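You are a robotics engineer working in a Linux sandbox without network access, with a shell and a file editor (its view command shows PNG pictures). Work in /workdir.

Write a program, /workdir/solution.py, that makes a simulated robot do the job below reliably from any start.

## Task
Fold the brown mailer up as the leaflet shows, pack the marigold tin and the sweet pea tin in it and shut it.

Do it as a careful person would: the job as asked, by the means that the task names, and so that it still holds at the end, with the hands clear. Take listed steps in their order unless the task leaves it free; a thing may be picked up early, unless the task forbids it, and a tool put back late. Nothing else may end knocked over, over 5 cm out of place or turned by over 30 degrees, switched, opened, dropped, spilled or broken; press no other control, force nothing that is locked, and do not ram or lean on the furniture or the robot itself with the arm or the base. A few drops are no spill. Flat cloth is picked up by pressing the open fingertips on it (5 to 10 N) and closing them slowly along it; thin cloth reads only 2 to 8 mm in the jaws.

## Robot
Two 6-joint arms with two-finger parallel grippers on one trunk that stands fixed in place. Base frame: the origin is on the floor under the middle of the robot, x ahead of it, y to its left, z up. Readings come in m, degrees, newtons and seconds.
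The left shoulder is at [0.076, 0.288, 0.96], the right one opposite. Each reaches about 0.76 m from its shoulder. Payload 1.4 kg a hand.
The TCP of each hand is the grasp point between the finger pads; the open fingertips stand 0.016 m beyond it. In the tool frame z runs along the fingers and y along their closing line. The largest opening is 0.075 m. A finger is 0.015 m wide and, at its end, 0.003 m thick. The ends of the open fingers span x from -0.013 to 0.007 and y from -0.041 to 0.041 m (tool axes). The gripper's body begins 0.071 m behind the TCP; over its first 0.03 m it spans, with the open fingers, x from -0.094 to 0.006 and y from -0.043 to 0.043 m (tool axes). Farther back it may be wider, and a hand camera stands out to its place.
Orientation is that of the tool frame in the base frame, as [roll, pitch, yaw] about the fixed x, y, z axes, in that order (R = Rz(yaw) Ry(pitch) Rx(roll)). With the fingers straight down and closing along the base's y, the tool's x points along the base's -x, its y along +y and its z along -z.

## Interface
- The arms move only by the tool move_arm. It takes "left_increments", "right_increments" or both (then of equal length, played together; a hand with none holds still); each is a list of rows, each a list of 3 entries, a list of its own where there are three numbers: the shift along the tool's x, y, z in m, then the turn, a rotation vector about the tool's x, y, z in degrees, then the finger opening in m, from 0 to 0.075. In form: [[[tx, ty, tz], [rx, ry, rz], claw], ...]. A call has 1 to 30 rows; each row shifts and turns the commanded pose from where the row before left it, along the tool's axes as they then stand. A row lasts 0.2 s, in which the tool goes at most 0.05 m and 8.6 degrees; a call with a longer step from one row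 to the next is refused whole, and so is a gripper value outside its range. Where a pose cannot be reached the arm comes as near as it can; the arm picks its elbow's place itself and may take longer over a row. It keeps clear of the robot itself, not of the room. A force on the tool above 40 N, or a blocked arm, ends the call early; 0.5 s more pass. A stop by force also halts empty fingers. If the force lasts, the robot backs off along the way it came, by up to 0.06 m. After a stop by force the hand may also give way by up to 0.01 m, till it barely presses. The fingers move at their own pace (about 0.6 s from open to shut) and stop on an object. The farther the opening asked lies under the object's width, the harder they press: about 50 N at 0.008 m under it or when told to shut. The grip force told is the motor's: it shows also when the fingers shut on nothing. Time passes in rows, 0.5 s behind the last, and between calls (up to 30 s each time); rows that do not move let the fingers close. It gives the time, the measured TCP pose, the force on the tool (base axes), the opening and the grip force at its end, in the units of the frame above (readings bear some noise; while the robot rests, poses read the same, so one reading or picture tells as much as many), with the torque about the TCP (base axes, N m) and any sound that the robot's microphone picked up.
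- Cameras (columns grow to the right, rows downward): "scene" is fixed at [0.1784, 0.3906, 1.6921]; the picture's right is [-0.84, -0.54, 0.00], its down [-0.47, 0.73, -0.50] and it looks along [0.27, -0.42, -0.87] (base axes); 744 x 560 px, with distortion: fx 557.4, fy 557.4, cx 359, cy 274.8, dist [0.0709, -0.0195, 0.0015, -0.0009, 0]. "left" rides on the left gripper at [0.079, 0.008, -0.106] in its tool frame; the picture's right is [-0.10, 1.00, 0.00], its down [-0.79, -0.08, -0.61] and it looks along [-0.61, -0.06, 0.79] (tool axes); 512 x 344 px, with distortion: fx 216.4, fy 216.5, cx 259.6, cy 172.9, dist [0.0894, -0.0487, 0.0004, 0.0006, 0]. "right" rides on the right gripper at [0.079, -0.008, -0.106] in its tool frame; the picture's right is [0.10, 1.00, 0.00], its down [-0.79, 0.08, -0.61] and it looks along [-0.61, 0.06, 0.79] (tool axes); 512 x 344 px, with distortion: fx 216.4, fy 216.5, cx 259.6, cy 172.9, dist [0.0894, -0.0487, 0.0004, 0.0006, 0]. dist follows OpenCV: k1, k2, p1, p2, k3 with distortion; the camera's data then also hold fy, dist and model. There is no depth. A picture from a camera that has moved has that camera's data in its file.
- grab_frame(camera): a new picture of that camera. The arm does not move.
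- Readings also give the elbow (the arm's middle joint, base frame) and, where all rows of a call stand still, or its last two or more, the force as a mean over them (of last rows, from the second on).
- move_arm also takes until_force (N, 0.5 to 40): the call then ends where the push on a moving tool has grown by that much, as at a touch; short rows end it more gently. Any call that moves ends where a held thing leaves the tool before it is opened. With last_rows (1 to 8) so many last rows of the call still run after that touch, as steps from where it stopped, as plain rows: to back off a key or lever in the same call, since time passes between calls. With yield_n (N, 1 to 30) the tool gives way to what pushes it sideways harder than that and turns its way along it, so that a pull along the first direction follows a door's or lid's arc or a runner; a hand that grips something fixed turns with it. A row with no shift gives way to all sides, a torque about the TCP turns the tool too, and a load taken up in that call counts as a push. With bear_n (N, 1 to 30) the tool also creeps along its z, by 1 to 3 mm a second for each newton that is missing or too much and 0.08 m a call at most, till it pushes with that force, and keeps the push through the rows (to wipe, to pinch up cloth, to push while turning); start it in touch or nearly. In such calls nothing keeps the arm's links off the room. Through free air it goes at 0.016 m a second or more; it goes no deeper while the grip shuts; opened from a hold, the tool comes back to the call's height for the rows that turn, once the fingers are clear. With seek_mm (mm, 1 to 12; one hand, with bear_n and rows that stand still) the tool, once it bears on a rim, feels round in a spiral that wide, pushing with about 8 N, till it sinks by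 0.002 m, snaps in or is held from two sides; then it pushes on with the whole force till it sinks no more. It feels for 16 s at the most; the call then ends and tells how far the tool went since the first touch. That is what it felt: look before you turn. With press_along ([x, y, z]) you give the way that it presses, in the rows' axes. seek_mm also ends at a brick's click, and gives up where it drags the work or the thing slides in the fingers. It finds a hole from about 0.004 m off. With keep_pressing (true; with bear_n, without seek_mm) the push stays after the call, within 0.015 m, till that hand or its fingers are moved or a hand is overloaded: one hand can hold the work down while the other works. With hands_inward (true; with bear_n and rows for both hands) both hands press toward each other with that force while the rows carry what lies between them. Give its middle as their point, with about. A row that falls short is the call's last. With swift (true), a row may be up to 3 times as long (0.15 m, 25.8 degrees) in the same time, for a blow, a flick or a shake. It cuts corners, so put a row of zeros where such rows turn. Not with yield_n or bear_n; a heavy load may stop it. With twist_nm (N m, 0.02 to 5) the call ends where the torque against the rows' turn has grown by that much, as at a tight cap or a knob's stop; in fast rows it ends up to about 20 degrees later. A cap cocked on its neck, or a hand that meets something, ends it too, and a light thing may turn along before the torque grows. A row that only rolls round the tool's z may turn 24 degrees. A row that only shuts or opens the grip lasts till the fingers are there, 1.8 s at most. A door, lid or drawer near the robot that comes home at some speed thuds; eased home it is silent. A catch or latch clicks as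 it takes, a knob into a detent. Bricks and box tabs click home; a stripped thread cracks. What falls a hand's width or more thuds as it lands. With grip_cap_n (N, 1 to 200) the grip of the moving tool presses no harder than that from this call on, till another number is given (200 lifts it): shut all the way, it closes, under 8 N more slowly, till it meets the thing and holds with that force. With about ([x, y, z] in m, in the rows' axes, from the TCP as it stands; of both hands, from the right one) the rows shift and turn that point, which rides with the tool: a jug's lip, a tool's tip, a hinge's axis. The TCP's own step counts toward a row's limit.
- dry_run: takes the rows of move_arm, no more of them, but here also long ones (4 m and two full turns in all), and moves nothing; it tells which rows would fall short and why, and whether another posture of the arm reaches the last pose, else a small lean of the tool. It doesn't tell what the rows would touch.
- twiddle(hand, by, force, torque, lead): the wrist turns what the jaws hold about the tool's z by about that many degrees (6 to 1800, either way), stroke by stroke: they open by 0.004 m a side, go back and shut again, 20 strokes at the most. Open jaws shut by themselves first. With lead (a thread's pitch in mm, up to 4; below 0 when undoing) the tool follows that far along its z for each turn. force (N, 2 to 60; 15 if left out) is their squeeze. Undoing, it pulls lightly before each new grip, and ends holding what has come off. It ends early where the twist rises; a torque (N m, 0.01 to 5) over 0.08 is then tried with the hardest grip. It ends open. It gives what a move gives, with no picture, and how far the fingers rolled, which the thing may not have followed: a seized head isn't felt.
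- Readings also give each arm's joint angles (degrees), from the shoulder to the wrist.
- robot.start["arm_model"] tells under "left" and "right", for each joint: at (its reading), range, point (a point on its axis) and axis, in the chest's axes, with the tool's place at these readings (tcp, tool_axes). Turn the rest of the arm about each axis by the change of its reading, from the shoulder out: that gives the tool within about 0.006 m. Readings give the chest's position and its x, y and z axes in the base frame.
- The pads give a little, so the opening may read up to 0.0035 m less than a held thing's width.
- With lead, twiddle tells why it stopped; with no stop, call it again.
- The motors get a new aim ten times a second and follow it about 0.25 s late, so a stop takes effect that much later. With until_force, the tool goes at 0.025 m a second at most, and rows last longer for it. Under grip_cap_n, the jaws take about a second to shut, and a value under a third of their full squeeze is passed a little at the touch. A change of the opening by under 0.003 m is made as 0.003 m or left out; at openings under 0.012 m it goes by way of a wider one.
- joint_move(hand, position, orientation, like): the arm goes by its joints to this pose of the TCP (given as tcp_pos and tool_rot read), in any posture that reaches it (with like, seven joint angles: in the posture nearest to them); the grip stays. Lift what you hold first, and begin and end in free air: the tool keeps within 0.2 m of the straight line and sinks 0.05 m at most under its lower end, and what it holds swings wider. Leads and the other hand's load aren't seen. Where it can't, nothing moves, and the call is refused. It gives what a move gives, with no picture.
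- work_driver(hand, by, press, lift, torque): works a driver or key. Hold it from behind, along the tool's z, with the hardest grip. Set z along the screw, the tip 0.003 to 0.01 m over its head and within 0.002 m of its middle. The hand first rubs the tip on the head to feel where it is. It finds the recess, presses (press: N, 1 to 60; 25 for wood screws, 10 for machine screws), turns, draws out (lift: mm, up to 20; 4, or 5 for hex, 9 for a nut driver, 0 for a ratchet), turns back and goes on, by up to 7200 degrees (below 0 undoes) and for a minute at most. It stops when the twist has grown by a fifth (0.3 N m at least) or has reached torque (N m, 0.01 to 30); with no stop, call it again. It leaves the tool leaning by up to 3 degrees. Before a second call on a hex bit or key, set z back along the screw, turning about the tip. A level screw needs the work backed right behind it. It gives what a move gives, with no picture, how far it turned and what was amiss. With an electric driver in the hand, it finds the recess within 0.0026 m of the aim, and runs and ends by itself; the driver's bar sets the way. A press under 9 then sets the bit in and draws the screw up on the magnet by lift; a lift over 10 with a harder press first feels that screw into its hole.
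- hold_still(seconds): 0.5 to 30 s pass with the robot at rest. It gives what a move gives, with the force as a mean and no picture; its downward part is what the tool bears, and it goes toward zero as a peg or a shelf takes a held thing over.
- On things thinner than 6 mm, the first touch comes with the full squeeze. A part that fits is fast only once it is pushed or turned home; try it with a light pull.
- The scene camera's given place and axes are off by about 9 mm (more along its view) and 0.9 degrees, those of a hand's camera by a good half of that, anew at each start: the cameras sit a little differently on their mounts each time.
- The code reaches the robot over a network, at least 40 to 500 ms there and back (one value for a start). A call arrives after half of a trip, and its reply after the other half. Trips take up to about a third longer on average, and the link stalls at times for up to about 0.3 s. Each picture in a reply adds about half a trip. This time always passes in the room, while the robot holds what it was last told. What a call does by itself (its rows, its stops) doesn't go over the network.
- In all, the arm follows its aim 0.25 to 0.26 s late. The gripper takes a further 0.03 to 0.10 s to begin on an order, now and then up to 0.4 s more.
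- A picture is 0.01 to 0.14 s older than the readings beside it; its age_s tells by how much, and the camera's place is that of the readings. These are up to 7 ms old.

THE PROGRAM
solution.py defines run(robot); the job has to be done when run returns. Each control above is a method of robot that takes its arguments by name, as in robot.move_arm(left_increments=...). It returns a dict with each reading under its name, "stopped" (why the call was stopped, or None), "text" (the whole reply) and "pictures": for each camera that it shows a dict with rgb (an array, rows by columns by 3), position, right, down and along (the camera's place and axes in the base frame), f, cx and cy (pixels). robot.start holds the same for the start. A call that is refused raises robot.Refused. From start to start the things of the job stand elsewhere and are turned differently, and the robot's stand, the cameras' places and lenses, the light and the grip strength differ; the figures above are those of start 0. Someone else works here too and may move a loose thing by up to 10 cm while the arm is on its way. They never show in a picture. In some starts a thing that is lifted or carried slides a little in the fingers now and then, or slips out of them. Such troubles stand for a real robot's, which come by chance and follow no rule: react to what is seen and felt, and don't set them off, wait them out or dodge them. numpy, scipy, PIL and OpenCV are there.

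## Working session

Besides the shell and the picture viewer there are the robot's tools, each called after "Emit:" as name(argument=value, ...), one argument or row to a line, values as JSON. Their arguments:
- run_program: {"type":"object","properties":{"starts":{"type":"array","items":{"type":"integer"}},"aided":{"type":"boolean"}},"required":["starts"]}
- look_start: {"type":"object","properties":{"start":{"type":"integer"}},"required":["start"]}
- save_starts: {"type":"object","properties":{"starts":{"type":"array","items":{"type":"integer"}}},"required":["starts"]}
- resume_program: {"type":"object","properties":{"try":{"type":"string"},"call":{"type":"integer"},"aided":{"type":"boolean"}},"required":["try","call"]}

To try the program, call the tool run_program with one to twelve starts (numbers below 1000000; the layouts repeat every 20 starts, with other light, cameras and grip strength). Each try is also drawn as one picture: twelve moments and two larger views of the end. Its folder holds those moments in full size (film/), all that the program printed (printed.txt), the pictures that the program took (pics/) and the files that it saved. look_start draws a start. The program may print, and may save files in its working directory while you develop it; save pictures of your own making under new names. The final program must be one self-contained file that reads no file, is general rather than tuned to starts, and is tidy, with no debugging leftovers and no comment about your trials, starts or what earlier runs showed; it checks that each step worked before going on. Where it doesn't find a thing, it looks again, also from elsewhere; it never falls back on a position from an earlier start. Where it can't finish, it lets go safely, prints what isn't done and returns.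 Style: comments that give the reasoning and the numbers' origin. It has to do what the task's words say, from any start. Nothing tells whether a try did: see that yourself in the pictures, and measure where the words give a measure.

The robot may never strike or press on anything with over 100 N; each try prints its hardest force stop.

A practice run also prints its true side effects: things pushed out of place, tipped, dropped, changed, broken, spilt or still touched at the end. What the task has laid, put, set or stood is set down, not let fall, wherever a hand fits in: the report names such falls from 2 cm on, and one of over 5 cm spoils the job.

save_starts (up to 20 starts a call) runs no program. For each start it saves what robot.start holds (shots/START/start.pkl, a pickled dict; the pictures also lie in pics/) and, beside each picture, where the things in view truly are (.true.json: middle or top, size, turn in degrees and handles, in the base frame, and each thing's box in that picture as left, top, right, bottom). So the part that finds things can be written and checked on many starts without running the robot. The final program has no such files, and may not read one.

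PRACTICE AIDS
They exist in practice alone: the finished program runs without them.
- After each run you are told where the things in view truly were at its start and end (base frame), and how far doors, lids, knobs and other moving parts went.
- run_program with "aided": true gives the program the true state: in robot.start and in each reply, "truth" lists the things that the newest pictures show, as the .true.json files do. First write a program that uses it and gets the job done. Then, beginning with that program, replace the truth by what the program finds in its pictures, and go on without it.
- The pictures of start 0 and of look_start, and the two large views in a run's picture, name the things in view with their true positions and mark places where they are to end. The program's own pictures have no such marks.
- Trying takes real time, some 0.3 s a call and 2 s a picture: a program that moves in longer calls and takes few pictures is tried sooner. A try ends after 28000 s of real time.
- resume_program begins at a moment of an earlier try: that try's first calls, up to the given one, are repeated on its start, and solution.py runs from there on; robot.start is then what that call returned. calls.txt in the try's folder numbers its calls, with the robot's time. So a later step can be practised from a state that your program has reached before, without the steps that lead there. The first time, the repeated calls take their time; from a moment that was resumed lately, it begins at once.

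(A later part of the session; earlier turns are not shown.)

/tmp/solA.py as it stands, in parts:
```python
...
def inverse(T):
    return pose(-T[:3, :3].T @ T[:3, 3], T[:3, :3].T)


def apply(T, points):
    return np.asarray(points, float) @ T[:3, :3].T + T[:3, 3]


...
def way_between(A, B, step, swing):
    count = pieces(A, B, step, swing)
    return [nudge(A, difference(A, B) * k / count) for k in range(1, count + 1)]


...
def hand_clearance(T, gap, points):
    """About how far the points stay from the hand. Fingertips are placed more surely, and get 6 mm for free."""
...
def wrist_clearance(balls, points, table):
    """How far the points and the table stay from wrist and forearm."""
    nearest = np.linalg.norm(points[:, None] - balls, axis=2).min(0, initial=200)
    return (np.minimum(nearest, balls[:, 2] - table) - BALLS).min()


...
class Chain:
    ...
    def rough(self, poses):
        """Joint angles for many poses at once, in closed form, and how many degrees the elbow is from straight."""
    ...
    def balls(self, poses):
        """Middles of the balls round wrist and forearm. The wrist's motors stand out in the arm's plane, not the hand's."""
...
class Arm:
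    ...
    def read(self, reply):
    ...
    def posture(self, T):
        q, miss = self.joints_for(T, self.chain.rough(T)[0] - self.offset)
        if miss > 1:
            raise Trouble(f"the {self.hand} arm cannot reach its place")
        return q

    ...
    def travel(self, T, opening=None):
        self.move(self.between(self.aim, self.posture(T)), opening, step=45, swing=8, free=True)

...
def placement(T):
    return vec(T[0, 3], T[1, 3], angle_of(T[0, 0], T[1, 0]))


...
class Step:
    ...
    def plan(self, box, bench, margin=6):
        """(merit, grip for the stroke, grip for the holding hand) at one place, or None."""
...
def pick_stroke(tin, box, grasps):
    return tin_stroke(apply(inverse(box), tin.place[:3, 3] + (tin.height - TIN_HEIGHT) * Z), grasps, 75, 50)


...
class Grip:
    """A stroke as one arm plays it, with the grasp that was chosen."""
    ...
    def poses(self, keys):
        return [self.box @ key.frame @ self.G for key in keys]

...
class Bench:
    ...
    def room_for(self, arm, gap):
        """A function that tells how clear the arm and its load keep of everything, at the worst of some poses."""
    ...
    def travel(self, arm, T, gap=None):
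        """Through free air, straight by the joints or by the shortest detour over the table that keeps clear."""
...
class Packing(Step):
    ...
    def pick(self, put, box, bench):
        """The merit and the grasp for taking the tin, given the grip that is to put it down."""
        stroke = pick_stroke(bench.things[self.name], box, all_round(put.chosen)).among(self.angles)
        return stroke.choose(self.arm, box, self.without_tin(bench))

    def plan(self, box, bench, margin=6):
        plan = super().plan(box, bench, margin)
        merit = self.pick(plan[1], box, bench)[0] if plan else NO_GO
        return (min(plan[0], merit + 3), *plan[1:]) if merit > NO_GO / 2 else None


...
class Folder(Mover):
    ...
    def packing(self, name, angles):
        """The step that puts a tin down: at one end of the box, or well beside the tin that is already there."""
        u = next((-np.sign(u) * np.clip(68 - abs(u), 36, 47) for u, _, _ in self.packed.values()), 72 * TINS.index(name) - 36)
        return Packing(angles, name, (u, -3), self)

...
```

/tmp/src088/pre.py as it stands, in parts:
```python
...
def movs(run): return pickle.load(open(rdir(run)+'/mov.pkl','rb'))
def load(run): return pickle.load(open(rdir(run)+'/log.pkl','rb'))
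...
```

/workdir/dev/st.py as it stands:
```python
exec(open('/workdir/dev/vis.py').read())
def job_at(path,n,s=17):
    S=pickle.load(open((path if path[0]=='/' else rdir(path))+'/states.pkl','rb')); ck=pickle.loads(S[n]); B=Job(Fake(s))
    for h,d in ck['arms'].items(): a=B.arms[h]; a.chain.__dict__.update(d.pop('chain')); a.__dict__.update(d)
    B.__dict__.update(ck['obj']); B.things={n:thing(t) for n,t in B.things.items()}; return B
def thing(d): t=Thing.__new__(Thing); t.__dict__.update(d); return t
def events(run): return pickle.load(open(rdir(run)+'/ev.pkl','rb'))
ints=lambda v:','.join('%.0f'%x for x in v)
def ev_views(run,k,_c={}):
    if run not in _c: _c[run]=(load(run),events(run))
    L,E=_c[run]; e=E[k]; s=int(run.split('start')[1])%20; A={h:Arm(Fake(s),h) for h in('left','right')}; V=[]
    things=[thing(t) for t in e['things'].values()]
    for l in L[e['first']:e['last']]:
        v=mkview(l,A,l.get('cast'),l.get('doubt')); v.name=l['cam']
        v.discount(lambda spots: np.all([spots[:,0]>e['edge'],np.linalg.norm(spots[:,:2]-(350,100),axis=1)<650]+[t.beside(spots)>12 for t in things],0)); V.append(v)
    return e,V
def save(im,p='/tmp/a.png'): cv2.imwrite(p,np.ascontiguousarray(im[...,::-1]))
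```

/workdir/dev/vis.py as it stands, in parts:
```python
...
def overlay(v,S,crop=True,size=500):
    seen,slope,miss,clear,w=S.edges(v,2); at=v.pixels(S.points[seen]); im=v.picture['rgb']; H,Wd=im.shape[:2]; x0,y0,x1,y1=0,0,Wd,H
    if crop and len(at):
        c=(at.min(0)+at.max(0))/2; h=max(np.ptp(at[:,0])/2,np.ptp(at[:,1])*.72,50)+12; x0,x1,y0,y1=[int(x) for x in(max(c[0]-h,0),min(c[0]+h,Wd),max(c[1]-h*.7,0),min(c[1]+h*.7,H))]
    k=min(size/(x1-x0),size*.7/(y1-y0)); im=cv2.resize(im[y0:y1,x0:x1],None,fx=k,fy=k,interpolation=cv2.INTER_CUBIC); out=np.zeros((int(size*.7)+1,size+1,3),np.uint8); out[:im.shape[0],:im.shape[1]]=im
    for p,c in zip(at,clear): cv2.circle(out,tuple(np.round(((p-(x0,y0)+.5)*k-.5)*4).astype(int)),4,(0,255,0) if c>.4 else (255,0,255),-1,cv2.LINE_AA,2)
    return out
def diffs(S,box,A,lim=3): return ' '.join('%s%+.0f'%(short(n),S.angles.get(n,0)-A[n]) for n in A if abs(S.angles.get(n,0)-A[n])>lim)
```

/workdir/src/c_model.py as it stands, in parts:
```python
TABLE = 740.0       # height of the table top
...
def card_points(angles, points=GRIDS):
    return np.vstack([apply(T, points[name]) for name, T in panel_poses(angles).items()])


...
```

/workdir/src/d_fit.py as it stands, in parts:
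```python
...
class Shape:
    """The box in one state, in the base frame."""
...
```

```bash
cd /workdir; cat src/pre.py | cut -c1-300; grep -n "def pick_stroke" -B22 -A14 src/g_strokes.py; cat src/f_plan.py
```

```text
import sys,glob,json; sys.path.insert(0,'/workdir/dev')
for f in sorted(glob.glob('/workdir/src/[a-w]_*.py'))+['/workdir/src/x_dev.py']: exec(compile(open(f).read(),f,'exec'))
from sheet import sheet
def start(s): return pickle.load(open(f'/workdir/shots/{s}/start.pkl','rb'))
def rdir(run): return sorted(glob.glob(f'/workdir/runs/{int(run):03d}_*'))[0] if str(run).isdigit() else sorted(glob.glob(f'/workdir/runs/{run}*'))[0]
def movs(run): return pickle.load(open(rdir(run)+'/mov.pkl','rb'))
def load(run): return pickle.load(open(rdir(run)+'/log.pkl','rb'))
class Fake:
    def __init__(s,n): s.start=start(n)
def truths(s):
    T={}
    for f in glob.glob(f'/workdir/shots/{s}/pics/*.true.json'):
        t=json.load(open(f))
        for x in (t if isinstance(t,list) else t.get('things',t)): T[x['name']]=x
    return T
def true_box(T): m=T['brown mailer']; return placed(m['centre'][0]*1e3,m['centre'][1]*1e3,m['yaw'])
249-    return Stroke(leanings(Y, range(-60, 61, 10), 0.05, [(u, 0, 0) for u in (-40, 0, 40)]),
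250-                  above=[key(*now, 80, gap=55, touching=False)], near=[key(*now, gap=55)], shut=[key(*now)],
251-                  bend=[key(*row) for row in blend([now, bent], 10)], back=[key(*row) for row in blend([bent, rest], 5)],
252-                  away=[key(*rest, r, gap=40, touching=r < 50) for r in (31, 80)])
253-
254-
255-def tin_stroke(spot, grasps, opening, lift):
256-    """Down to a tin's place and up again, with the fingertips at half its height."""
257-    key = lambda height: Key(spot + (TIN_HEIGHT / 2 + height) * Z, gap=opening, touching=False)
258-    return Stroke(grasps, above=[key(lift)], near=[key(30), key(12)], down=[key(0)], away=[key(0), key(30), key(lift)])
259-
260-
261-def tin_grasp(lean):
262-    """The pads' middles, 6 mm behind the tips, lie on the tin's axis."""
263-    R = jaws(Y, 0, lean)
264-    return grasp(R, 6 * R[:, 2] * [1, 1, 0])
265-
266-
267-def all_round(G, cost=0, pitch=10):
268-    return [(pose(0 * Z, turn(Z, way)) @ G, cost) for way in range(0, 360, pitch)]
269-
270-
271:def pick_stroke(tin, box, grasps):
272-    return tin_stroke(apply(inverse(box), tin.place[:3, 3] + (tin.height - TIN_HEIGHT) * Z), grasps, 75, 50)
273-
274-
275-def tuck_key(lid, tuck, spare=6, off=0, **more):
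276-    """The front finger on the tuck's outer face, or `off` it; the hand so tilted that the other is `spare` over the lid."""
277-    folds, gap, radius = dict(back=90, lid=lid, tuck=tuck), 40, 33
278-    point, way = on_panel("tuck", folds, 0, 209.8 + radius, 1 + off)
279-    swing = tilted(FRONT, np.degrees(np.arcsin((radius * sin(tuck) + spare) / gap)) + lid - 90)
280-    push = (off == 0) * np.clip(0.045 * (tuck - 55), 0, 2.6)
281-    # Past a right angle that push tends to open the lid, which the other finger, 55 mm from the hinge, has to make up for.
282-    down = (tuck > 90) * max(45 - push * (radius + 104.4 * cos(tuck)), 0) / 55
283-    return Key(point + swing @ BACK * gap / 2, swing, gap, push * way + down * on_panel("lid", folds, 0, 0)[1], folds, **more)
284-
285-
class Thing:
    """Something that stands on the table, as a block with rounded corners, whose sides may lean back."""

    def __init__(self, place, half, radius, height, lean=0):
        self.place, self.half, self.radius, self.height, self.lean = place, half, radius, height, lean

    def beside(self, points):
        local = (points[..., :2] - self.place[:2, 3]) @ self.place[:2, :2]
        out = abs(local) - self.half
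        return np.linalg.norm(np.maximum(out, 0), axis=-1) + np.minimum(out.max(-1), 0) - self.radius

    def distance(self, points):
        up = points[..., 2] - TABLE
        return np.maximum(self.beside(points) + self.lean * up, up - self.height)


def room_among(things, poses, points):
    """For each pose, how far the points that ride on it stay from all things, up to 40 mm."""
    room, middle = np.full(len(poses), 40.0), (points.min(0) + points.max(0)) / 2
    for thing in things:
        size = np.linalg.norm(points - middle, axis=1).max()
        near = thing.distance(poses[:, :3, :3] @ middle + poses[:, :3, 3]) < size + 40
        placed_points = points @ poses[near, :3, :3].transpose(0, 2, 1) + poses[near, None, :3, 3]
        room[near] = np.minimum(room[near], thing.distance(placed_points).min(1))
    return room


def arm_room(things, arm, poses, gap):
    """The same for a hand with its wrist and forearm."""
    balls = arm.chain.balls(poses)
    return np.min([room_among(things, poses, hand_points(gap, 3))] +
                  [(thing.distance(balls) - BALLS).min(1) for thing in things], 0)


class Key:
    """A moment of a stroke, in the box's frame: the middle between the fingertips and how the hand is swung
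    about it, the opening, the force to exert, the fold angles by then, and whether the tips touch anything.
    A stroke that slides the box also says how far that has `moved` by then."""

    def __init__(self, point, swing=np.eye(3), gap=0, force=(0, 0, 0), angles=None, touching=True, moved=np.eye(4)):
        self.frame, self.gap, self.force = moved @ pose(point, swing), gap, vec(*force)
        self.angles, self.touching, self.moved = angles or {}, bool(touching), moved

    def varied(self, shift, more_force=0):
        key = copy(self)
        key.frame, key.force = pose(shift) @ self.frame, self.force + more_force
        return key

    def in_the_way(self, points, T):
        """The points that the hand, at pose T, is not meant to touch: not those at its tips or between its jaws."""
        if not self.touching:
            return points
        x, y, z = ((points - T[:3, 3]) @ T[:3, :3]).T
        at_tips = x ** 2 + (abs(y) - self.gap / 2) ** 2 + (z - 16) ** 2 < 17 ** 2
        return points[~(at_tips | (0 < self.gap < 15) & (abs(y) < 11) & (z > -60))]


def grasp(R, shift=(0, 0, 0)):
    """The tool's pose in a key's frame, set so that the lowest corner of the 10 x 5 mm tips is on its level."""
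    return pose(shift + (5 * abs(R[2, 0]) + 2.3 * abs(R[2, 1])) * Z - 16 * R[:, 2], R)


def leanings(out, leans, cost=0.15, shifts=((0, 0, 0),)):
    """Grasps that close along `out`, each with its cost: the less it leans, the better."""
    least = min(map(np.linalg.norm, shifts))
    return [(grasp(jaws(out, 0, lean, spin), shift), cost * abs(lean) + 0.03 * (np.linalg.norm(shift) - least))
            for lean in leans for spin in (0, 180) for shift in shifts]


def pointings(tilts, shifts=((0, 0, 0),), cost=0.1):
    """Grasps for shut fingers that only press, and so may come from any side."""
    return [(grasp(jaws(turn(Z, way) @ X, tilt, 0, spin), shift), cost * tilt + 0.03 * np.linalg.norm(shift))
            for tilt in tilts for way in range(0, 360, 15 if tilt else 45) for spin in range(0, 360 if tilt else 45, 45)
            for shift in shifts]


NO_GO = -99.0


def merit_of(slack, room):
    """Up to 12 degrees of slack in the joints and 12 mm of room count; under 1 and 3 it is not tried."""
    return np.where((slack >= 1) & (room >= 3), np.minimum(slack, 12) + np.minimum(room, 12) - 12, NO_GO)


class Stroke:
    """What a hand does in one go: named runs of keys, and the grasps that might do for them."""

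    def __init__(self, grasps, **runs):
        self.grasps, self.costs = np.array([G for G, _ in grasps]), np.array([cost for _, cost in grasps])
        self.runs = runs
        self.keys = [key for run in runs.values() for key in run]
        self.checked = self.keys[:1] + [key for run in runs.values() for key in run[(len(run) - 1) % 3::3]]

    def among(self, angles):
        """Notes where the card stands at each key, given the folds that the stroke leaves alone."""
        cards, rims = ([apply(key.moved, card_points({**angles, **key.angles}, points)) for key in self.checked]
                       for points in (GRIDS, RIMS))
        self.raised = [points[points[:, 2] > 4] for points in cards]      # what lies flat counts as table
        self.rim = thinned(np.vstack(rims), 8)
        return self

    def reach(self, arm, boxes, bench, usable, keys):
        """The slack and the room among other things, for each place of the box and each usable grasp."""
        slack, room = np.full((2, len(boxes), len(self.grasps)), NO_GO)
        place, which = np.nonzero(np.broadcast_to(usable, slack.shape))
        least, roll = np.full(len(place), 99.0), None
        for key in keys:
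            poses = boxes[place] @ key.frame @ self.grasps[which]
            now, before, roll = arm.slack(poses, boxes[place, :3, :3] @ key.force), roll, arm.chain.rough(poses)[0][:, 5]
            if before is not None:
                now[abs(roll - before) > 150] = NO_GO       # the roll would jump from one end of its range to the other
            if key.touching and key.frame[2, 3] < 4:
                now[poses[:, 0, 3] < bench.edge + 15 + key.gap / 2] = NO_GO     # there is no table under the tips
            least = np.minimum(least, now)
            place, which, roll, least = (part[least >= 1] for part in (place, which, roll, least))
        slack[place, which], room[place, which] = least, 40
        for key in self.checked:
            around = arm_room(bench.things.values(), arm, boxes[place] @ key.frame @ self.grasps[which], key.gap)
            room[place, which] = np.minimum(room[place, which], around - 6)     # their places are less sure
            place, which = (part[around >= 9] for part in (place, which))
        return slack, room

    def room(self, G, leeway, arm=None, box=None, busy=()):
        """How far a grasp keeps from table and card, and from `busy`: the card and the arm that the other hand moves.
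        Card gives when it is grazed, so it may be allowed some leeway."""
        least, other, busy = 12, busy[2:], list(zip(busy, (leeway, 0)))
        if any(hand_clearance(self.keys[2].frame @ G, 0, points[::8]) + spare < 3 for points, spare in busy):    # a quick test
            return 0
        for key, own in zip(self.checked, self.raised):
            T = key.frame @ G
            balls, least = arm and arm.balls_in(box, T), min(least, apply(T, HAND_CORNERS[:-1])[:, 2].min())
            for points, spare in [(own, leeway)] + busy * key.touching:
                least = min(least, hand_clearance(T, key.gap, key.in_the_way(points, T)) + spare)
                if arm:
                    least = min(least, wrist_clearance(balls, points, spare) + spare)
                if least < 3:
                    return least
            if other and key.touching:
                least = min(least, arms_apart((T[None], balls[None]), other))
        return least

    def chart(self, arms, boxes, bench):
        """For each arm, the merit of the best grasp at each of many places of the box."""
        card = np.array([self.room(G, bench.leeway) for G in self.grasps])
        found = [self.reach(arm, boxes, bench, card >= 3, self.checked) for arm in arms]
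        return [(merit_of(slack, np.minimum(room, card)) - self.costs).max(1) for slack, room in found]

    def choose(self, arm, box, bench, busy=(), shy=0):
        """The best grasp at one place, with its merit. `shy` is a cost per mm for keeping toward the other arm."""
        (slack,), (room,) = self.reach(arm, box[None], bench, True, self.keys)
        toward = arm.chain.sense * (box @ self.keys[-1].frame @ self.grasps @ vec(0, 0, -120, 1))[:, 1]
        shyness = shy * (toward - toward.min())
        bound, best, chosen = merit_of(slack, room) - self.costs - shyness, NO_GO, (NO_GO, None)
        for k in np.argsort(-bound):
            if bound[k] <= best + 0.5:
                break
            merit = merit_of(slack[k], min(room[k], self.room(self.grasps[k], bench.leeway, arm, box, busy))) - self.costs[k]
            if merit - shyness[k] > best:
                best, chosen = merit - shyness[k], (merit, self.grasps[k])
        return chosen

    def swept(self, arm, box, G):
        """All that the card passes through and all that the arm does, as points; then the arm's poses and balls."""
        poses = np.array([key.frame @ G for key in self.checked])
        balls = arm.balls_in(box, poses)
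        hand = [arm_points(T, key.gap, own) for key, T, own in zip(self.checked, poses, balls)]
        return thinned(np.vstack(self.raised)), thinned(np.vstack(hand)), poses, balls


class Step:
    """A part of the job that is done with the box in one place: one hand's stroke, while the other may hold.
    If the box cannot be moved afterwards, the place has to suit the step that comes `then` as well."""

    def __init__(self, angles, stroke, hold=None, hands=("left", "right"), then=None):
        self.stroke, self.hold, self.hands, self.then = stroke.among(angles), hold and hold.among(angles), hands, then

    def chart(self, boxes, bench):
        """A quick rating of many places. The holding hand is only asked to be able to reach the floor."""
        arms, merits = [bench.arms[hand] for hand in self.hands], np.full(len(boxes), NO_GO)
        free = bench.margin(boxes, self.stroke.rim) > 15
        ratings = self.stroke.chart(arms, boxes[free], bench)
        for arm, rating in zip(arms, ratings) if self.hold else ():
            far = np.linalg.norm(boxes[free, :2, 3] - arm.partner.chain.points[0, :2], axis=1)
            rating -= np.interp(far, (480, 620, 680), (0, 6, 99))
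        merits[free] = np.max(ratings, 0)
        return np.minimum(merits, self.then.chart(boxes, bench)) if self.then else merits

    def plan(self, box, bench, margin=6):
        """(merit, grip for the stroke, grip for the holding hand) at one place, or None."""
        plans, following = [], self.then.plan(box, bench) if self.then else (np.inf,)
        if not following or bench.margin(box[None], self.stroke.rim)[0] <= margin:
            return None
        for arm in map(bench.arms.get, self.hands):
            tried = None
            for shy in (0, 0.04, 0.2):
                merit, G = self.stroke.choose(arm, box, bench, shy=shy)
                if G is None or np.array_equal(G, tried):
                    continue
                grip, tried = Grip(bench, arm, self.stroke, G), G
                if not self.hold:
                    plans.append((min(merit, following[0]), grip, None))
                    break
                held, H = self.hold.choose(arm.partner, box, bench, self.stroke.swept(arm, box, G))
                if H is not None:
                    plans.append((min(merit, held + 6), grip, Grip(bench, arm.partner, self.hold, H)))
                if held > 0:
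                    break
        return max(plans, key=lambda plan: plan[0], default=None)
```

```bash
cd /workdir; cat mockall.sh; ls dev; cat > /tmp/d62.py <<'E'
exec(open('/workdir/dev/st.py').read())
run='089_start62'; B=job_at(run,861,2); L=load(run); M=movs(run)
step=B.packing('marigold tin',B.angles); plan=step.plan(B.box,B); put=plan[1]; arm=put.arm
T0=put.poses(put.stroke.keys[:1])[0]; print(plan[0],ints(T0[:3,3]))
G=step.pick(put,B.box,B)[1]; pick=Grip(B,arm,pick_stroke(B.things['marigold tin'],B.box,[(G,0)]),G); T1=pick.poses(pick.stroke.keys[:1])[0]
arm.q=arm.aim=arm.posture(T0); arm.gap=arm.opening=60
print(ints(arm.aim),ints(arm.posture(T1)))
room=B.room_for(arm,75); print(room(T0[None]),room(T1[None]))
paths=[]
arm.move=lambda path,*a,**k: paths.append(path); arm.make_sure=lambda:0
B.travel(arm,T1,75)
pts=apply(B.box,card_points(B.angles))
for T in paths[0]:
    loc=apply(inverse(T),pts); 
    print(ints(T[:3,3]),ints(arm.chain.rough(T)[0]),'%.0f'%room(T[None]),'hand %.0f'%hand_clearance(T,75,pts),'wrist %.0f'%wrist_clearance(arm.chain.balls(T[None])[0],pts,TABLE))
E
python3 /tmp/d62.py | cut -c1-200; cat src/c_model.py | sed -n 40,113p
```

```text
#!/bin/bash
# usage: mockall.sh solfile starts...
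S=$1; shift; export OMP_NUM_THREADS=1 OPENBLAS_NUM_THREADS=1 SOL=$S
printf '%s\n' "$@" | xargs -P2 -I{} sh -c 'python3 /workdir/dev/mockbot.py {} 2>&1 | tr "\n" " " | cut -c1-330; echo' > /tmp/mockall.txt 2>&1
base0.py
cam.py
drags.py
e1.py
e2.py
e3.py
e3r.py
e4r.py
e5r.py
e6r.py
evalins.py
flat0.py
kin.py
mockbot.py
mockck.py
mv.py
pre.py
prises.py
sheet.py
slides.py
st.py
sub.py
vis.py
3.4504217291215364 310,150,839
63,45,74,34,100,15 37,27,106,19,88,-9
2.853816993408479 37.0
312,155,865 62,42,76,33,98,15 20 hand 20 wrist 72
314,159,891 62,39,76,33,98,15 34 hand 34 wrist 72
316,162,917 62,36,76,33,98,15 36 hand 36 wrist 72
316,163,944 62,33,76,33,98,15 30 hand 30 wrist 72
333,142,930 59,32,79,32,96,13 25 hand 25 wrist 72
348,121,917 56,32,83,30,95,10 22 hand 22 wrist 72
362,98,904 53,31,86,28,94,8 12 hand 12 wrist 72
373,75,891 51,30,90,27,92,5 12 hand 12 wrist 72
383,51,879 48,30,94,25,91,2 24 hand 24 wrist 72
390,27,866 45,29,97,24,90,-0 12 hand 12 wrist 72
396,3,854 42,28,101,22,88,-3 17 hand 17 wrist 72
399,-22,843 39,27,104,20,87,-6 30 hand 30 wrist 72
400,-46,832 36,27,108,19,86,-8 37 hand 37 wrist 72
400,-46,832 36,27,108,19,86,-8 37 hand 37 wrist 72
        "lid": ("back", (0, 105.4), X, [(-78, 105.4), (78, 105.4), (78, 209.8), (-78, 209.8)]),
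        "tuck": ("lid", (0, 209.8), X, tuck + mirrored(tuck)),
    }
    ear = [(83.4, 55.3), (132.8, 55.3), (132.8, 88.3), (109.6, 102), (83.4, 104.4)]
    inner = [(142.7, 51.3), (193.3, 48.4), (193.3, 38.5), (195.1, 36.5), (195.1, 20), (193.3, 18)]
    right = {
        "back ear": ("back", 83.4, ear),
        "front ear": ("front", 83.4, [(u, -v) for u, v in ear[::-1]]),
        "outer": ("floor", 85.7, [(85.7, -54.2), (137.8, -54.2), (137.8, 54.2), (85.7, 54.2)]),
        "top": ("{} outer", 137.8, [(137.8, -53), (142.7, -52), (142.7, 52), (137.8, 53)]),
        "inner": ("{} top", 142.7, [(u, -v) for u, v in inner] + inner[::-1]),
        "wing": ("lid", 78, [(78, 108), (85, 110), (95, 115.5), (107.3, 128.3), (121.7, 152.5), (121.7, 190.7), (78, 206.2)]),
    }
    for side, sign in (("right", 1), ("left", -1)):
        for name, (parent, u, outline) in right.items():
            panels[f"{side} {name}"] = (parent.format(side), (sign * u, 0), -sign * Y,
                                        outline if sign > 0 else mirrored(outline))
    return panels


PANELS = blank_panels()


def panel_poses(angles):
    """Where each panel's part of the flat blank is taken by these fold angles (missing ones are flat)."""
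    poses = {}
    for name, (parent, point, axis, _) in PANELS.items():
        if parent is None:
            poses[name] = np.eye(4)
        else:
            R, p = turn(axis, angles.get(name, 0)), vec(*point, CARD / 2)
            poses[name] = poses[parent] @ pose(p - R @ p, R)
    return poses


def corners(name):
    outline = np.array(PANELS[name][3], float)
    return np.c_[outline, np.full(len(outline), CARD / 2)]


def along_rim(name, pitch):
    rim = corners(name)
    return np.vstack([np.linspace(a, b, int(np.linalg.norm(b - a) / pitch) + 1, endpoint=False)
                      for a, b in zip(rim, np.roll(rim, -1, 0))])


def all_over(name):
    rim = corners(name)[:, :2].astype(np.float32)
    inside = [(u, v, CARD / 2) for u, v in product(*(np.arange(min(c) + 4, max(c), 9) for c in rim.T))
              if cv2.pointPolygonTest(rim, (float(u), float(v)), False) > 0]
    return np.vstack([along_rim(name, 6), np.reshape(inside, (-1, 3))])


RIMS = {name: along_rim(name, 18) for name in PANELS}
GRIDS = {name: all_over(name) for name in PANELS}


def card_points(angles, points=GRIDS):
    return np.vstack([apply(T, points[name]) for name, T in panel_poses(angles).items()])


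def thinned(points, pitch=5):
    return points[np.unique(np.round(points / pitch) @ vec(1, 1e3, 1e6), return_index=True)[1]]


FLAT = thinned(card_points({}), 22)


def on_panel(name, angles, u, v, off=0):
    """A point `off` the panel's outer face, and the way in which a push there folds it."""
    T = panel_poses(angles)[name]
    return apply(T, (u, v, -off)), T[:3, 2]
```

```bash
cd /workdir; cat >> /tmp/d62.py <<'E'
P=paths[0]; fine=[T for a,b in zip(P,P[1:]) for T in way_between(a,b,5,8)]
print([round(room(T[None])) for T in fine])
E
python3 /tmp/d62.py | tail -1; grep -n "pmt\|pspt\|^[0-9]* sl\|^[0-9]* ll" runs/089_start78/story.txt runs/089_start79/story.txt | cut -c1-420; cat src/d_cam.py src/e_state.py
```

```text
[24, 26, 29, 31, 33, 34, 35, 36, 35, 36, 37, 36, 35, 33, 32, 30, 30, 30, 27, 27, 27, 27, 27, 25, 26, 26, 25, 25, 24, 22, 21, 21, 20, 18, 15, 12, 8, -4, -4, -3, 9, 12, 14, 16, 19, 21, 24, 24, 26, 27, 23, 19, 16, 12, 8, 11, 11, 13, 15, 17, 19, 20, 23, 26, 29, 30, 31, 34, 34, 35, 36, 37, 37]
runs/089_start78/story.txt:22:829 pmt ;r 27 ;aim 86 0.10/259 36 ;! the box is not where it was ['begin', 'begin', 'aim_at_box'] ;87 0.80 |
runs/089_start78/story.txt:23:842 pmt ;r 27 ;tin 355,-149 ;aim 89 0.21/176 43 ;! the box is not where it was ['pack', 'aim_at_box', 'event'] ;90 0.81 | ;tin 399,-104 ;tin 395,-88
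runs/089_start78/story.txt:24:881 pmt ;to 325,90,150 ;r 40 ;92 0.76 | ;r 0 ;tin 401,-90 ;tin -35,-1 ;95 0.80 |
runs/089_start78/story.txt:25:936 pspt ;r 0 ;aim 96 0.02/278 122 ;! the box is not where it was ['begin', 'begin', 'aim_at_box'] ;97 0.77 l=-28 t=78 | t-29 slid19
runs/089_start78/story.txt:26:949 pspt ;to 350,60,150 ;l 0 ;99 0.76 l=-24 t=51 | ;r 0 ;tin 427,-204 ;tin 29,-1 ;102 0.78 |
runs/089_start78/story.txt:27:1005 ll ;l 20 ;104 0.85 b=91 l=27 |
runs/089_start78/story.txt:28:1018 sl ;l 10 ;107 0.89 l=92 t=88 |
runs/089_start79/story.txt:25:984 pmt ;r 27 ;tin 548,-182 ;tin -40,7 ;107 0.73 |
runs/089_start79/story.txt:26:1018 pspt ;r 27 ;tin 550,-90 ;tin 38,-2 ;110 0.71 |
runs/089_start79/story.txt:27:1049 ll ;to 475,90,-150 ;r 30 ;112 0.78 | ;r 40 ;114 0.79 l=19 t=47 |
runs/089_start79/story.txt:28:1078 sl ;to 450,60,120 ;to 450,60,120 ;to 450,30,60 ;l 0~12 ;aim 115 0.61/236 14 ;116 0.72* t=41 | slid84 ;l 40~12 ;aim 117 0.39/97 3 ;! the box is not where it was ['begin', 'begin', 'aim_at_box'] ;118 0.82 |
runs/089_start79/story.txt:29:1114 sl ;l 30 ;! the left arm stopped: row 20 (row 20: the arm would meet the other arm;short by 0.01 m and 2.0 degrees) ['begin', 'begin', 'come'] ;120 0.80 |
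runs/089_start79/story.txt:30:1130 sl ;to 450,30,60 ;r 30 ;123 0.83 l=91 t=88 |
def camera_pose(picture):
    axes = np.c_[picture["right"], picture["down"], picture["along"]]
    return pose(1000 * np.array(picture["position"]), Rotation.from_matrix(axes).as_matrix())


def project(picture, camera, points):
    local = (np.asarray(points, float) - camera[:3, 3]) @ camera[:3, :3]
    depth = np.maximum(local[..., 2], 1)
    x, y = local[..., 0] / depth, local[..., 1] / depth
    k1, k2, p1, p2, k3 = picture["dist"]
    r2 = np.minimum(x * x + y * y, 2.2)       # beyond the picture's corners the polynomial would fold back
    radial = 1 + r2 * (k1 + r2 * (k2 + r2 * k3))
    xd = x * radial + 2 * p1 * x * y + p2 * (r2 + 2 * x * x)
    yd = y * radial + p1 * (r2 + 2 * y * y) + 2 * p2 * x * y
    return np.stack([picture["f"] * xd + picture["cx"], picture["fy"] * yd + picture["cy"]], -1)


def read_at(image, pixels):
    """The image's values between its pixels, and 0 outside it."""
    flat = pixels.reshape(-1, 2).astype(np.float32)
    rows = np.resize(flat, (len(flat) // 4096 + 1, min(len(flat), 4096) or 1, 2))      # remap wants a picture's shape
    return cv2.remap(image, rows, None, cv2.INTER_LINEAR).ravel()[:len(flat)].reshape(pixels.shape[:-1])


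def grid(xs, ys, z):
    return np.stack(np.broadcast_arrays(np.asarray(xs, float)[:, None], ys, z), -1)


class View:
    """A picture and its camera's pose. Colours are logarithms of ratios, which shadow and exposure leave alone,
    and count from the grey table's (the `cast`). Card is then 0.4 to 0.9 warmer than the table."""

    def __init__(self, picture, camera, doubt, robot_parts, cast=None):
        self.picture, self.camera, self.doubt = picture, camera, np.repeat(doubt, 3)
        red, green, blue = np.log(cv2.GaussianBlur(picture["rgb"].astype(np.float32), (0, 0), 0.6) + 8).transpose(2, 0, 1)
        self.light = (red + green + blue) / 3
        covered = self.cover(robot_parts)
        spots = self.pixels(grid(np.arange(230, 520, 6), np.arange(-300, 500, 6), TABLE))
        spots = spots[read_at(1 - covered.astype(np.float32), spots) > 0.99]
        light, warmth, redness = (read_at(image, spots) for image in (self.light, red - blue, red - green))
        if cast is None:
            bright = light > np.median(light) - 0.3
            grey = bright & (abs(warmth - np.percentile(warmth[bright], 20)) < 0.1)
            cast = np.median(warmth[grey]), np.median(redness[grey])
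        self.cast, self.warmth, self.redness = cast, red - blue - cast[0], red - green - cast[1]
        grey = abs(warmth - cast[0]) < 0.1
        table = np.percentile(light[grey], 70) if grey.sum() > 200 else np.percentile(self.light, 90)
        self.light -= table
        brown = (self.warmth > 0.3) & (self.light > -2)
        # Card only gets warmer than 0.7 in deep shade. The robot's dark parts are wider than a line of shadow.
        garish = (self.warmth > 0.55 - 0.55 * self.light) & (self.warmth > 0.75) | (abs(self.redness - 0.42 * self.warmth) > 0.2)
        odd = cv2.morphologyEx((garish | ~brown & (self.light < -0.75)).astype(np.uint8), cv2.MORPH_OPEN, np.ones((5, 5)))
        self.known = 1 - cv2.dilate((odd | covered & ~brown).astype(np.float32), np.ones((3, 3)))
        self.card = np.clip(self.warmth / 0.21 - 1, -1, 1) * self.known     # 1 on card, -1 off it, 0 where one can't tell
        self.evidence = self.card

    def pixels(self, points):
        return project(self.picture, self.camera, points)

    def discount(self, bare):
        """Floor, wood and print may look like card, so its colour only counts in front of the bare table."""
        picture, (height, width) = self.picture, self.light.shape
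        matrix = np.array([[picture["f"], 0, picture["cx"]], [0, picture["fy"], picture["cy"]], Z])
        pixels = grid(np.arange(1.5, height, 4), np.arange(1.5, width, 4), 0)[..., 1::-1]
        flat = cv2.undistortPoints(pixels.reshape(-1, 1, 2).copy(), matrix, np.array(picture["dist"]))[:, 0]
        rays = np.c_[flat, np.ones(len(flat))] @ self.camera[:3, :3].T
        spots = self.camera[:3, 3] + rays * (TABLE - self.camera[2, 3]) / np.minimum(rays[:, 2:], -1e-3)
        self.evidence = np.minimum(self.card, cv2.resize(bare(spots).reshape(pixels.shape[:2]).astype(np.float32), (width, height)))

    def cover(self, parts):
        """The pixels that these convex things cover, each given by points on it."""
        mask = np.zeros(self.light.shape, np.uint8)
        for points in parts:
            points = points[(points - self.camera[:3, 3]) @ self.camera[:3, 2] > 12]
            if len(points) > 2:
                cv2.fillConvexPoly(mask, cv2.convexHull(np.clip(self.pixels(points), -3000, 3000).astype(np.int32)), 1)
        return mask > 0
# Searches for the box's x, y and yaw: how far each goes either way, and in what steps.
NEARBY, ANYWHERE = ((132, 132, 42), (12, 12, 6)), ((260, 400, 180), (20, 20, 12))
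FINE = ((24, 24, 8), (4, 4, 2)), ((4, 4, 2), (1, 1, 1))
STRAY = 0.15    # what it costs a fold, in well seen edge samples, to be a degree off the expected
FIXED = np.full(3 + len(HINGES), 1e-3)


def swung(shape, views, name, changes):
    """Tries one fold at other angles; the outer panels swing along, or keep their heading."""
    children = [child for child in shape.angles if PANELS[child][0] == name and np.array_equal(PANELS[child][2], PANELS[name][2])]
    tried = [(change, {name: shape.angles[name] + change, **{child: shape.angles[child] - change for child in kept}})
             for change in changes for kept in ([[], children] if children and change else [[]])]
    shapes = [(change, Shape(shape.box, {**shape.angles, **folds})) for change, folds in tried]
    return max(shapes, key=lambda pair: pair[1].score(views) - STRAY * abs(pair[0]))[1]


def located(shape, views, coarse=None):
    """The shape, shifted to where the views bear it out best. A coarse search only asks for card's colour all over it,
    which other things offer too; so from each of its best few places, the score is climbed to its top."""
    score = cache(lambda *place: Shape(placed(*place), shape.angles).score(views))
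    evidence, place = attrgetter("evidence"), placement(shape.box)
    places = [place, narrow_down(views, evidence, (thinned(card_points(shape.angles, RIMS), 20), 1), place, *FINE)[0]]
    if coarse:
        for place in best_few(*rate_places(views, evidence, thinned(card_points(shape.angles), 28), places[0], *coarse), 6):
            for step in (12, 12, 12, 12, 6, 6, 6, 3, 3):
                place = max(place + step * SPHERE * vec(1, 1, 0.5), key=lambda place: score(*place))
            places.append(place)
    return Shape(placed(*max(places, key=lambda place: score(*place))), shape.angles)


def estimate(expected, views, worked, locked, coarse):
    """The state near the expected one that the views bear out best: its merit, its shape, and the views set right.

    A fit that looks far for its edges finds folds that have moved, but may also drag them to false edges. So one that
    only sets the cameras right competes with it, and the winner's folds are tried elsewhere: far off, if they were `worked`.
    """
    def fitted(shape, views, doubt, reaches):
        shape, _, views = fit(shape, views, doubt, reaches)
        return shape.score(views) - STRAY * sum(abs(shape.angles[name] - angle) for name, angle in expected.angles.items()), shape, views

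    shape = located(expected, views, coarse)
    free = [name for name in HINGES if name in shape.angles and name not in locked]
    doubt = [8, 8, 3] + [1e-3 if name not in free else 10 if name in worked and "top" not in name else 4 for name in HINGES]
    still = fitted(shape, views, np.r_[doubt[:3], FIXED[3:]], (10, 7, 5, 3))
    best = max(fitted(*still[1:], doubt, (3, 2, 2)), fitted(shape, views, doubt, (10, 7, 5, 3, 2, 2)), key=itemgetter(0))
    for names, changes in ((worked, range(-48, 49, 8)), (free, range(-12, 13, 4)), (free, (-6, -3, 0, 3, 6))):
        shape = best[1]
        for name in free:
            if name in names and "top" not in name:     # the top is too narrow to tell its fold from the next
                shape = swung(shape, best[2], name, changes)
        best = max(best, fitted(shape, best[2], doubt, (5, 3, 2, 2)), key=itemgetter(0))
    return best


def agreement(shape, views):
    """The share of the edges that the views have where this state puts them, and how many could be judged."""
    clear, weight = np.hstack([shape.edges(view, 2)[3:] for view in views])
    return clear @ weight / (weight.sum() + 1), weight.sum()
```

```bash
cd /workdir; cat > /tmp/d78.py <<'E'
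exec(open('/workdir/dev/st.py').read())
ims=[]
for run,k in (('089_start78',86),('089_start78',89),('089_start78',96),('089_start79',117),('089_start63',97),('089_start63',21)):
    e,V=ev_views(run,k); S=Shape(e['box'],e['angles']); box,A=e['true']
    print(run,k,len(V),ints(placement(e['box'])),'true',ints(placement(box)),'got',ints(placement(e['got'][0])),diffs(S,box,A),e['agree'])
    ims.append(overlay(V[0],S,crop=False,size=512))
save(np.vstack([np.hstack(ims[:3]),np.hstack(ims[3:])]))
E
python3 /tmp/d78.py
```

```text
089_start78 86 2 322,92,-76 true 299,119,-71 got 301,119,-72  (np.float64(0.10099198109416357), np.float64(259.2380453447221))
089_start78 89 2 300,121,-70 true 295,153,-61 got 295,152,-61  (np.float64(0.20514700148055312), np.float64(175.67592112744154))
089_start78 96 2 326,103,168 true 288,209,154 got 271,206,157 l+5 t-36 (np.float64(0.020587270005932513), np.float64(277.95689387991894))
089_start79 117 2 374,70,82 true 375,68,82 got 372,68,82  (np.float64(0.38668354840290486), np.float64(96.99999999999999))
089_start63 97 1 398,29,74 true 398,30,74 got 397,32,73 l-4 lo+45 lt+37 li+31 lfe+4 lbe+4 (np.float64(0.45704715439126753), np.float64(237.07238151235765))
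089_start63 21 2 476,142,-131 true 481,221,-142 got 484,222,-142 b-10 (np.float64(0.025710960158440065), np.float64(178.47376505986284))
```

View /tmp/a.png

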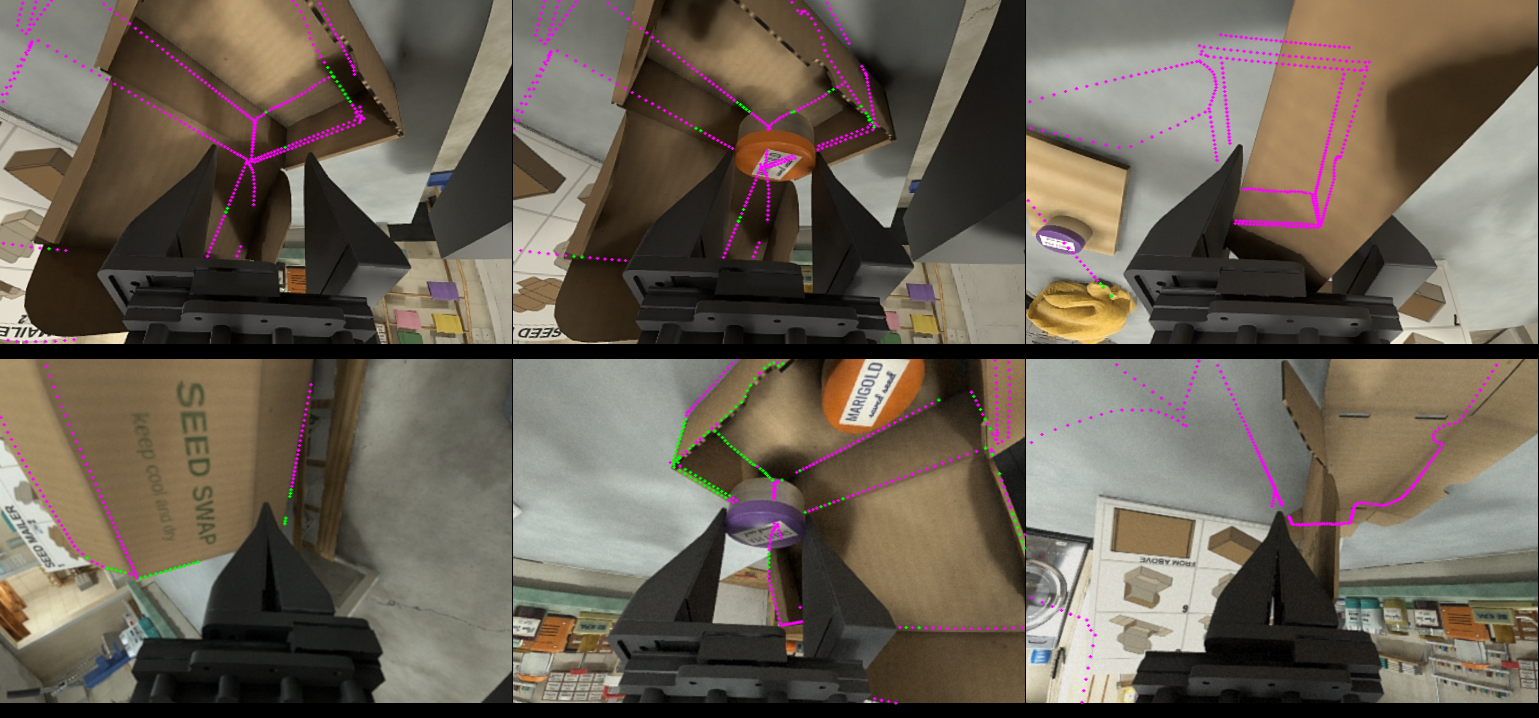

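```bash
cd /workdir; cat src/a_geom.py | sed -n 20,103p; grep -n "room(\|room_for\|rooms\[" src/[a-w]_*.py | grep -v "def \|f_plan" | cut -c1-170
```

```text
class Trouble(Exception):
    """A step did not work out."""


class NoWay(Trouble):
    """A move could not be planned; nothing has moved."""


def vec(*parts):
    return np.array(parts, float)


def unit(v):
    v = np.asarray(v, float)
    return v / np.linalg.norm(v)


def sin(angle):
    return np.sin(np.radians(angle))


def cos(angle):
    return np.cos(np.radians(angle))


def angle_of(x, y):
    return np.degrees(np.arctan2(y, x))


def turn(axis, angle):
    """Rotation matrix about a unit axis, or one for each of many angles."""
    x, y, z = axis
    cross, angle = np.array([[0, -z, y], [z, 0, -x], [-y, x, 0]]), np.asarray(angle)[..., None, None]
    return np.eye(3) + sin(angle) * cross + (1 - cos(angle)) * (cross @ cross)


def from_rotvec(v):
    angle = np.linalg.norm(v)
    return turn(np.asarray(v) / angle, angle) if angle > 1e-12 else np.eye(3)


def to_rotvec(R):
    return Rotation.from_matrix(R).as_rotvec(degrees=True)


def pose(position, R=np.eye(3)):
    T = np.zeros(np.shape(R)[:-2] + (4, 4))
    T[..., :3, :3], T[..., :3, 3], T[..., 3, 3] = R, position, 1
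    return T


def inverse(T):
    return pose(-T[:3, :3].T @ T[:3, 3], T[:3, :3].T)


def apply(T, points):
    return np.asarray(points, float) @ T[:3, :3].T + T[:3, 3]


def nudge(T, six):
    """The pose shifted and turned about its own origin, both along the outer axes."""
    return pose(T[:3, 3] + six[:3], from_rotvec(six[3:]) @ T[:3, :3])


def difference(A, B):
    """The nudge that takes pose A to pose B."""
    return np.r_[B[:3, 3] - A[:3, 3], to_rotvec(B[:3, :3] @ A[:3, :3].T)]


def pieces(A, B, step, swing):
    """Into how many pieces the way from A to B must be cut to keep within a step and a swing."""
    d = difference(A, B)
    return max(1, int(np.ceil(max(np.linalg.norm(d[:3]) / step, np.linalg.norm(d[3:]) / swing) - 1e-6)))


def way_between(A, B, step, swing):
    count = pieces(A, B, step, swing)
    return [nudge(A, difference(A, B) * k / count) for k in range(1, count + 1)]


def raised(T, height):
    return pose(T[:3, 3] + height * Z, T[:3, :3])


src/b_arm.py:157:        slack[near] = np.min([slack[near]] + [(self.chain.guard_room(each) - 5) / 2 for each in [q[near], *wound_up]], 0)
src/h_bench.py:97:            return min(arm_room(self.things.values(), arm, poses, gap).min(), cdist(load, points).min(initial=99),
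src/h_bench.py:113:        room, first, last = self.room_for(arm, arm.gap if len(arm.load) else opening), arm.aim, arm.posture(T)
src/h_bench.py:122:            return room(poses) if arm.slack(poses).min() > spare else -np.inf
src/h_bench.py:124:        for need, way in product((min(20, room(ends) - 3), min(8, room(ends) - 6)), ways):
src/h_bench.py:138:            free = lambda drop: arm.slack(raised(T, -drop)[None])[0] > 0 and room(raised(T, -drop)[None]) > 10
src/h_bench.py:146:        T, room = arm.pose(), self.room_for(arm, arm.gap)
src/h_bench.py:147:        if room(T[None]) > 12 and not arm.push.any():
src/l_watch.py:41:        rooms, stops = {arm: self.room_for(arm, 75) for arm in self.arms.values()}, 0
src/l_watch.py:43:            if stops < 3 and rooms[arm](T[None]) > room and apply(T, HAND_CORNERS)[:, 2].min() > TABLE + 50:
```

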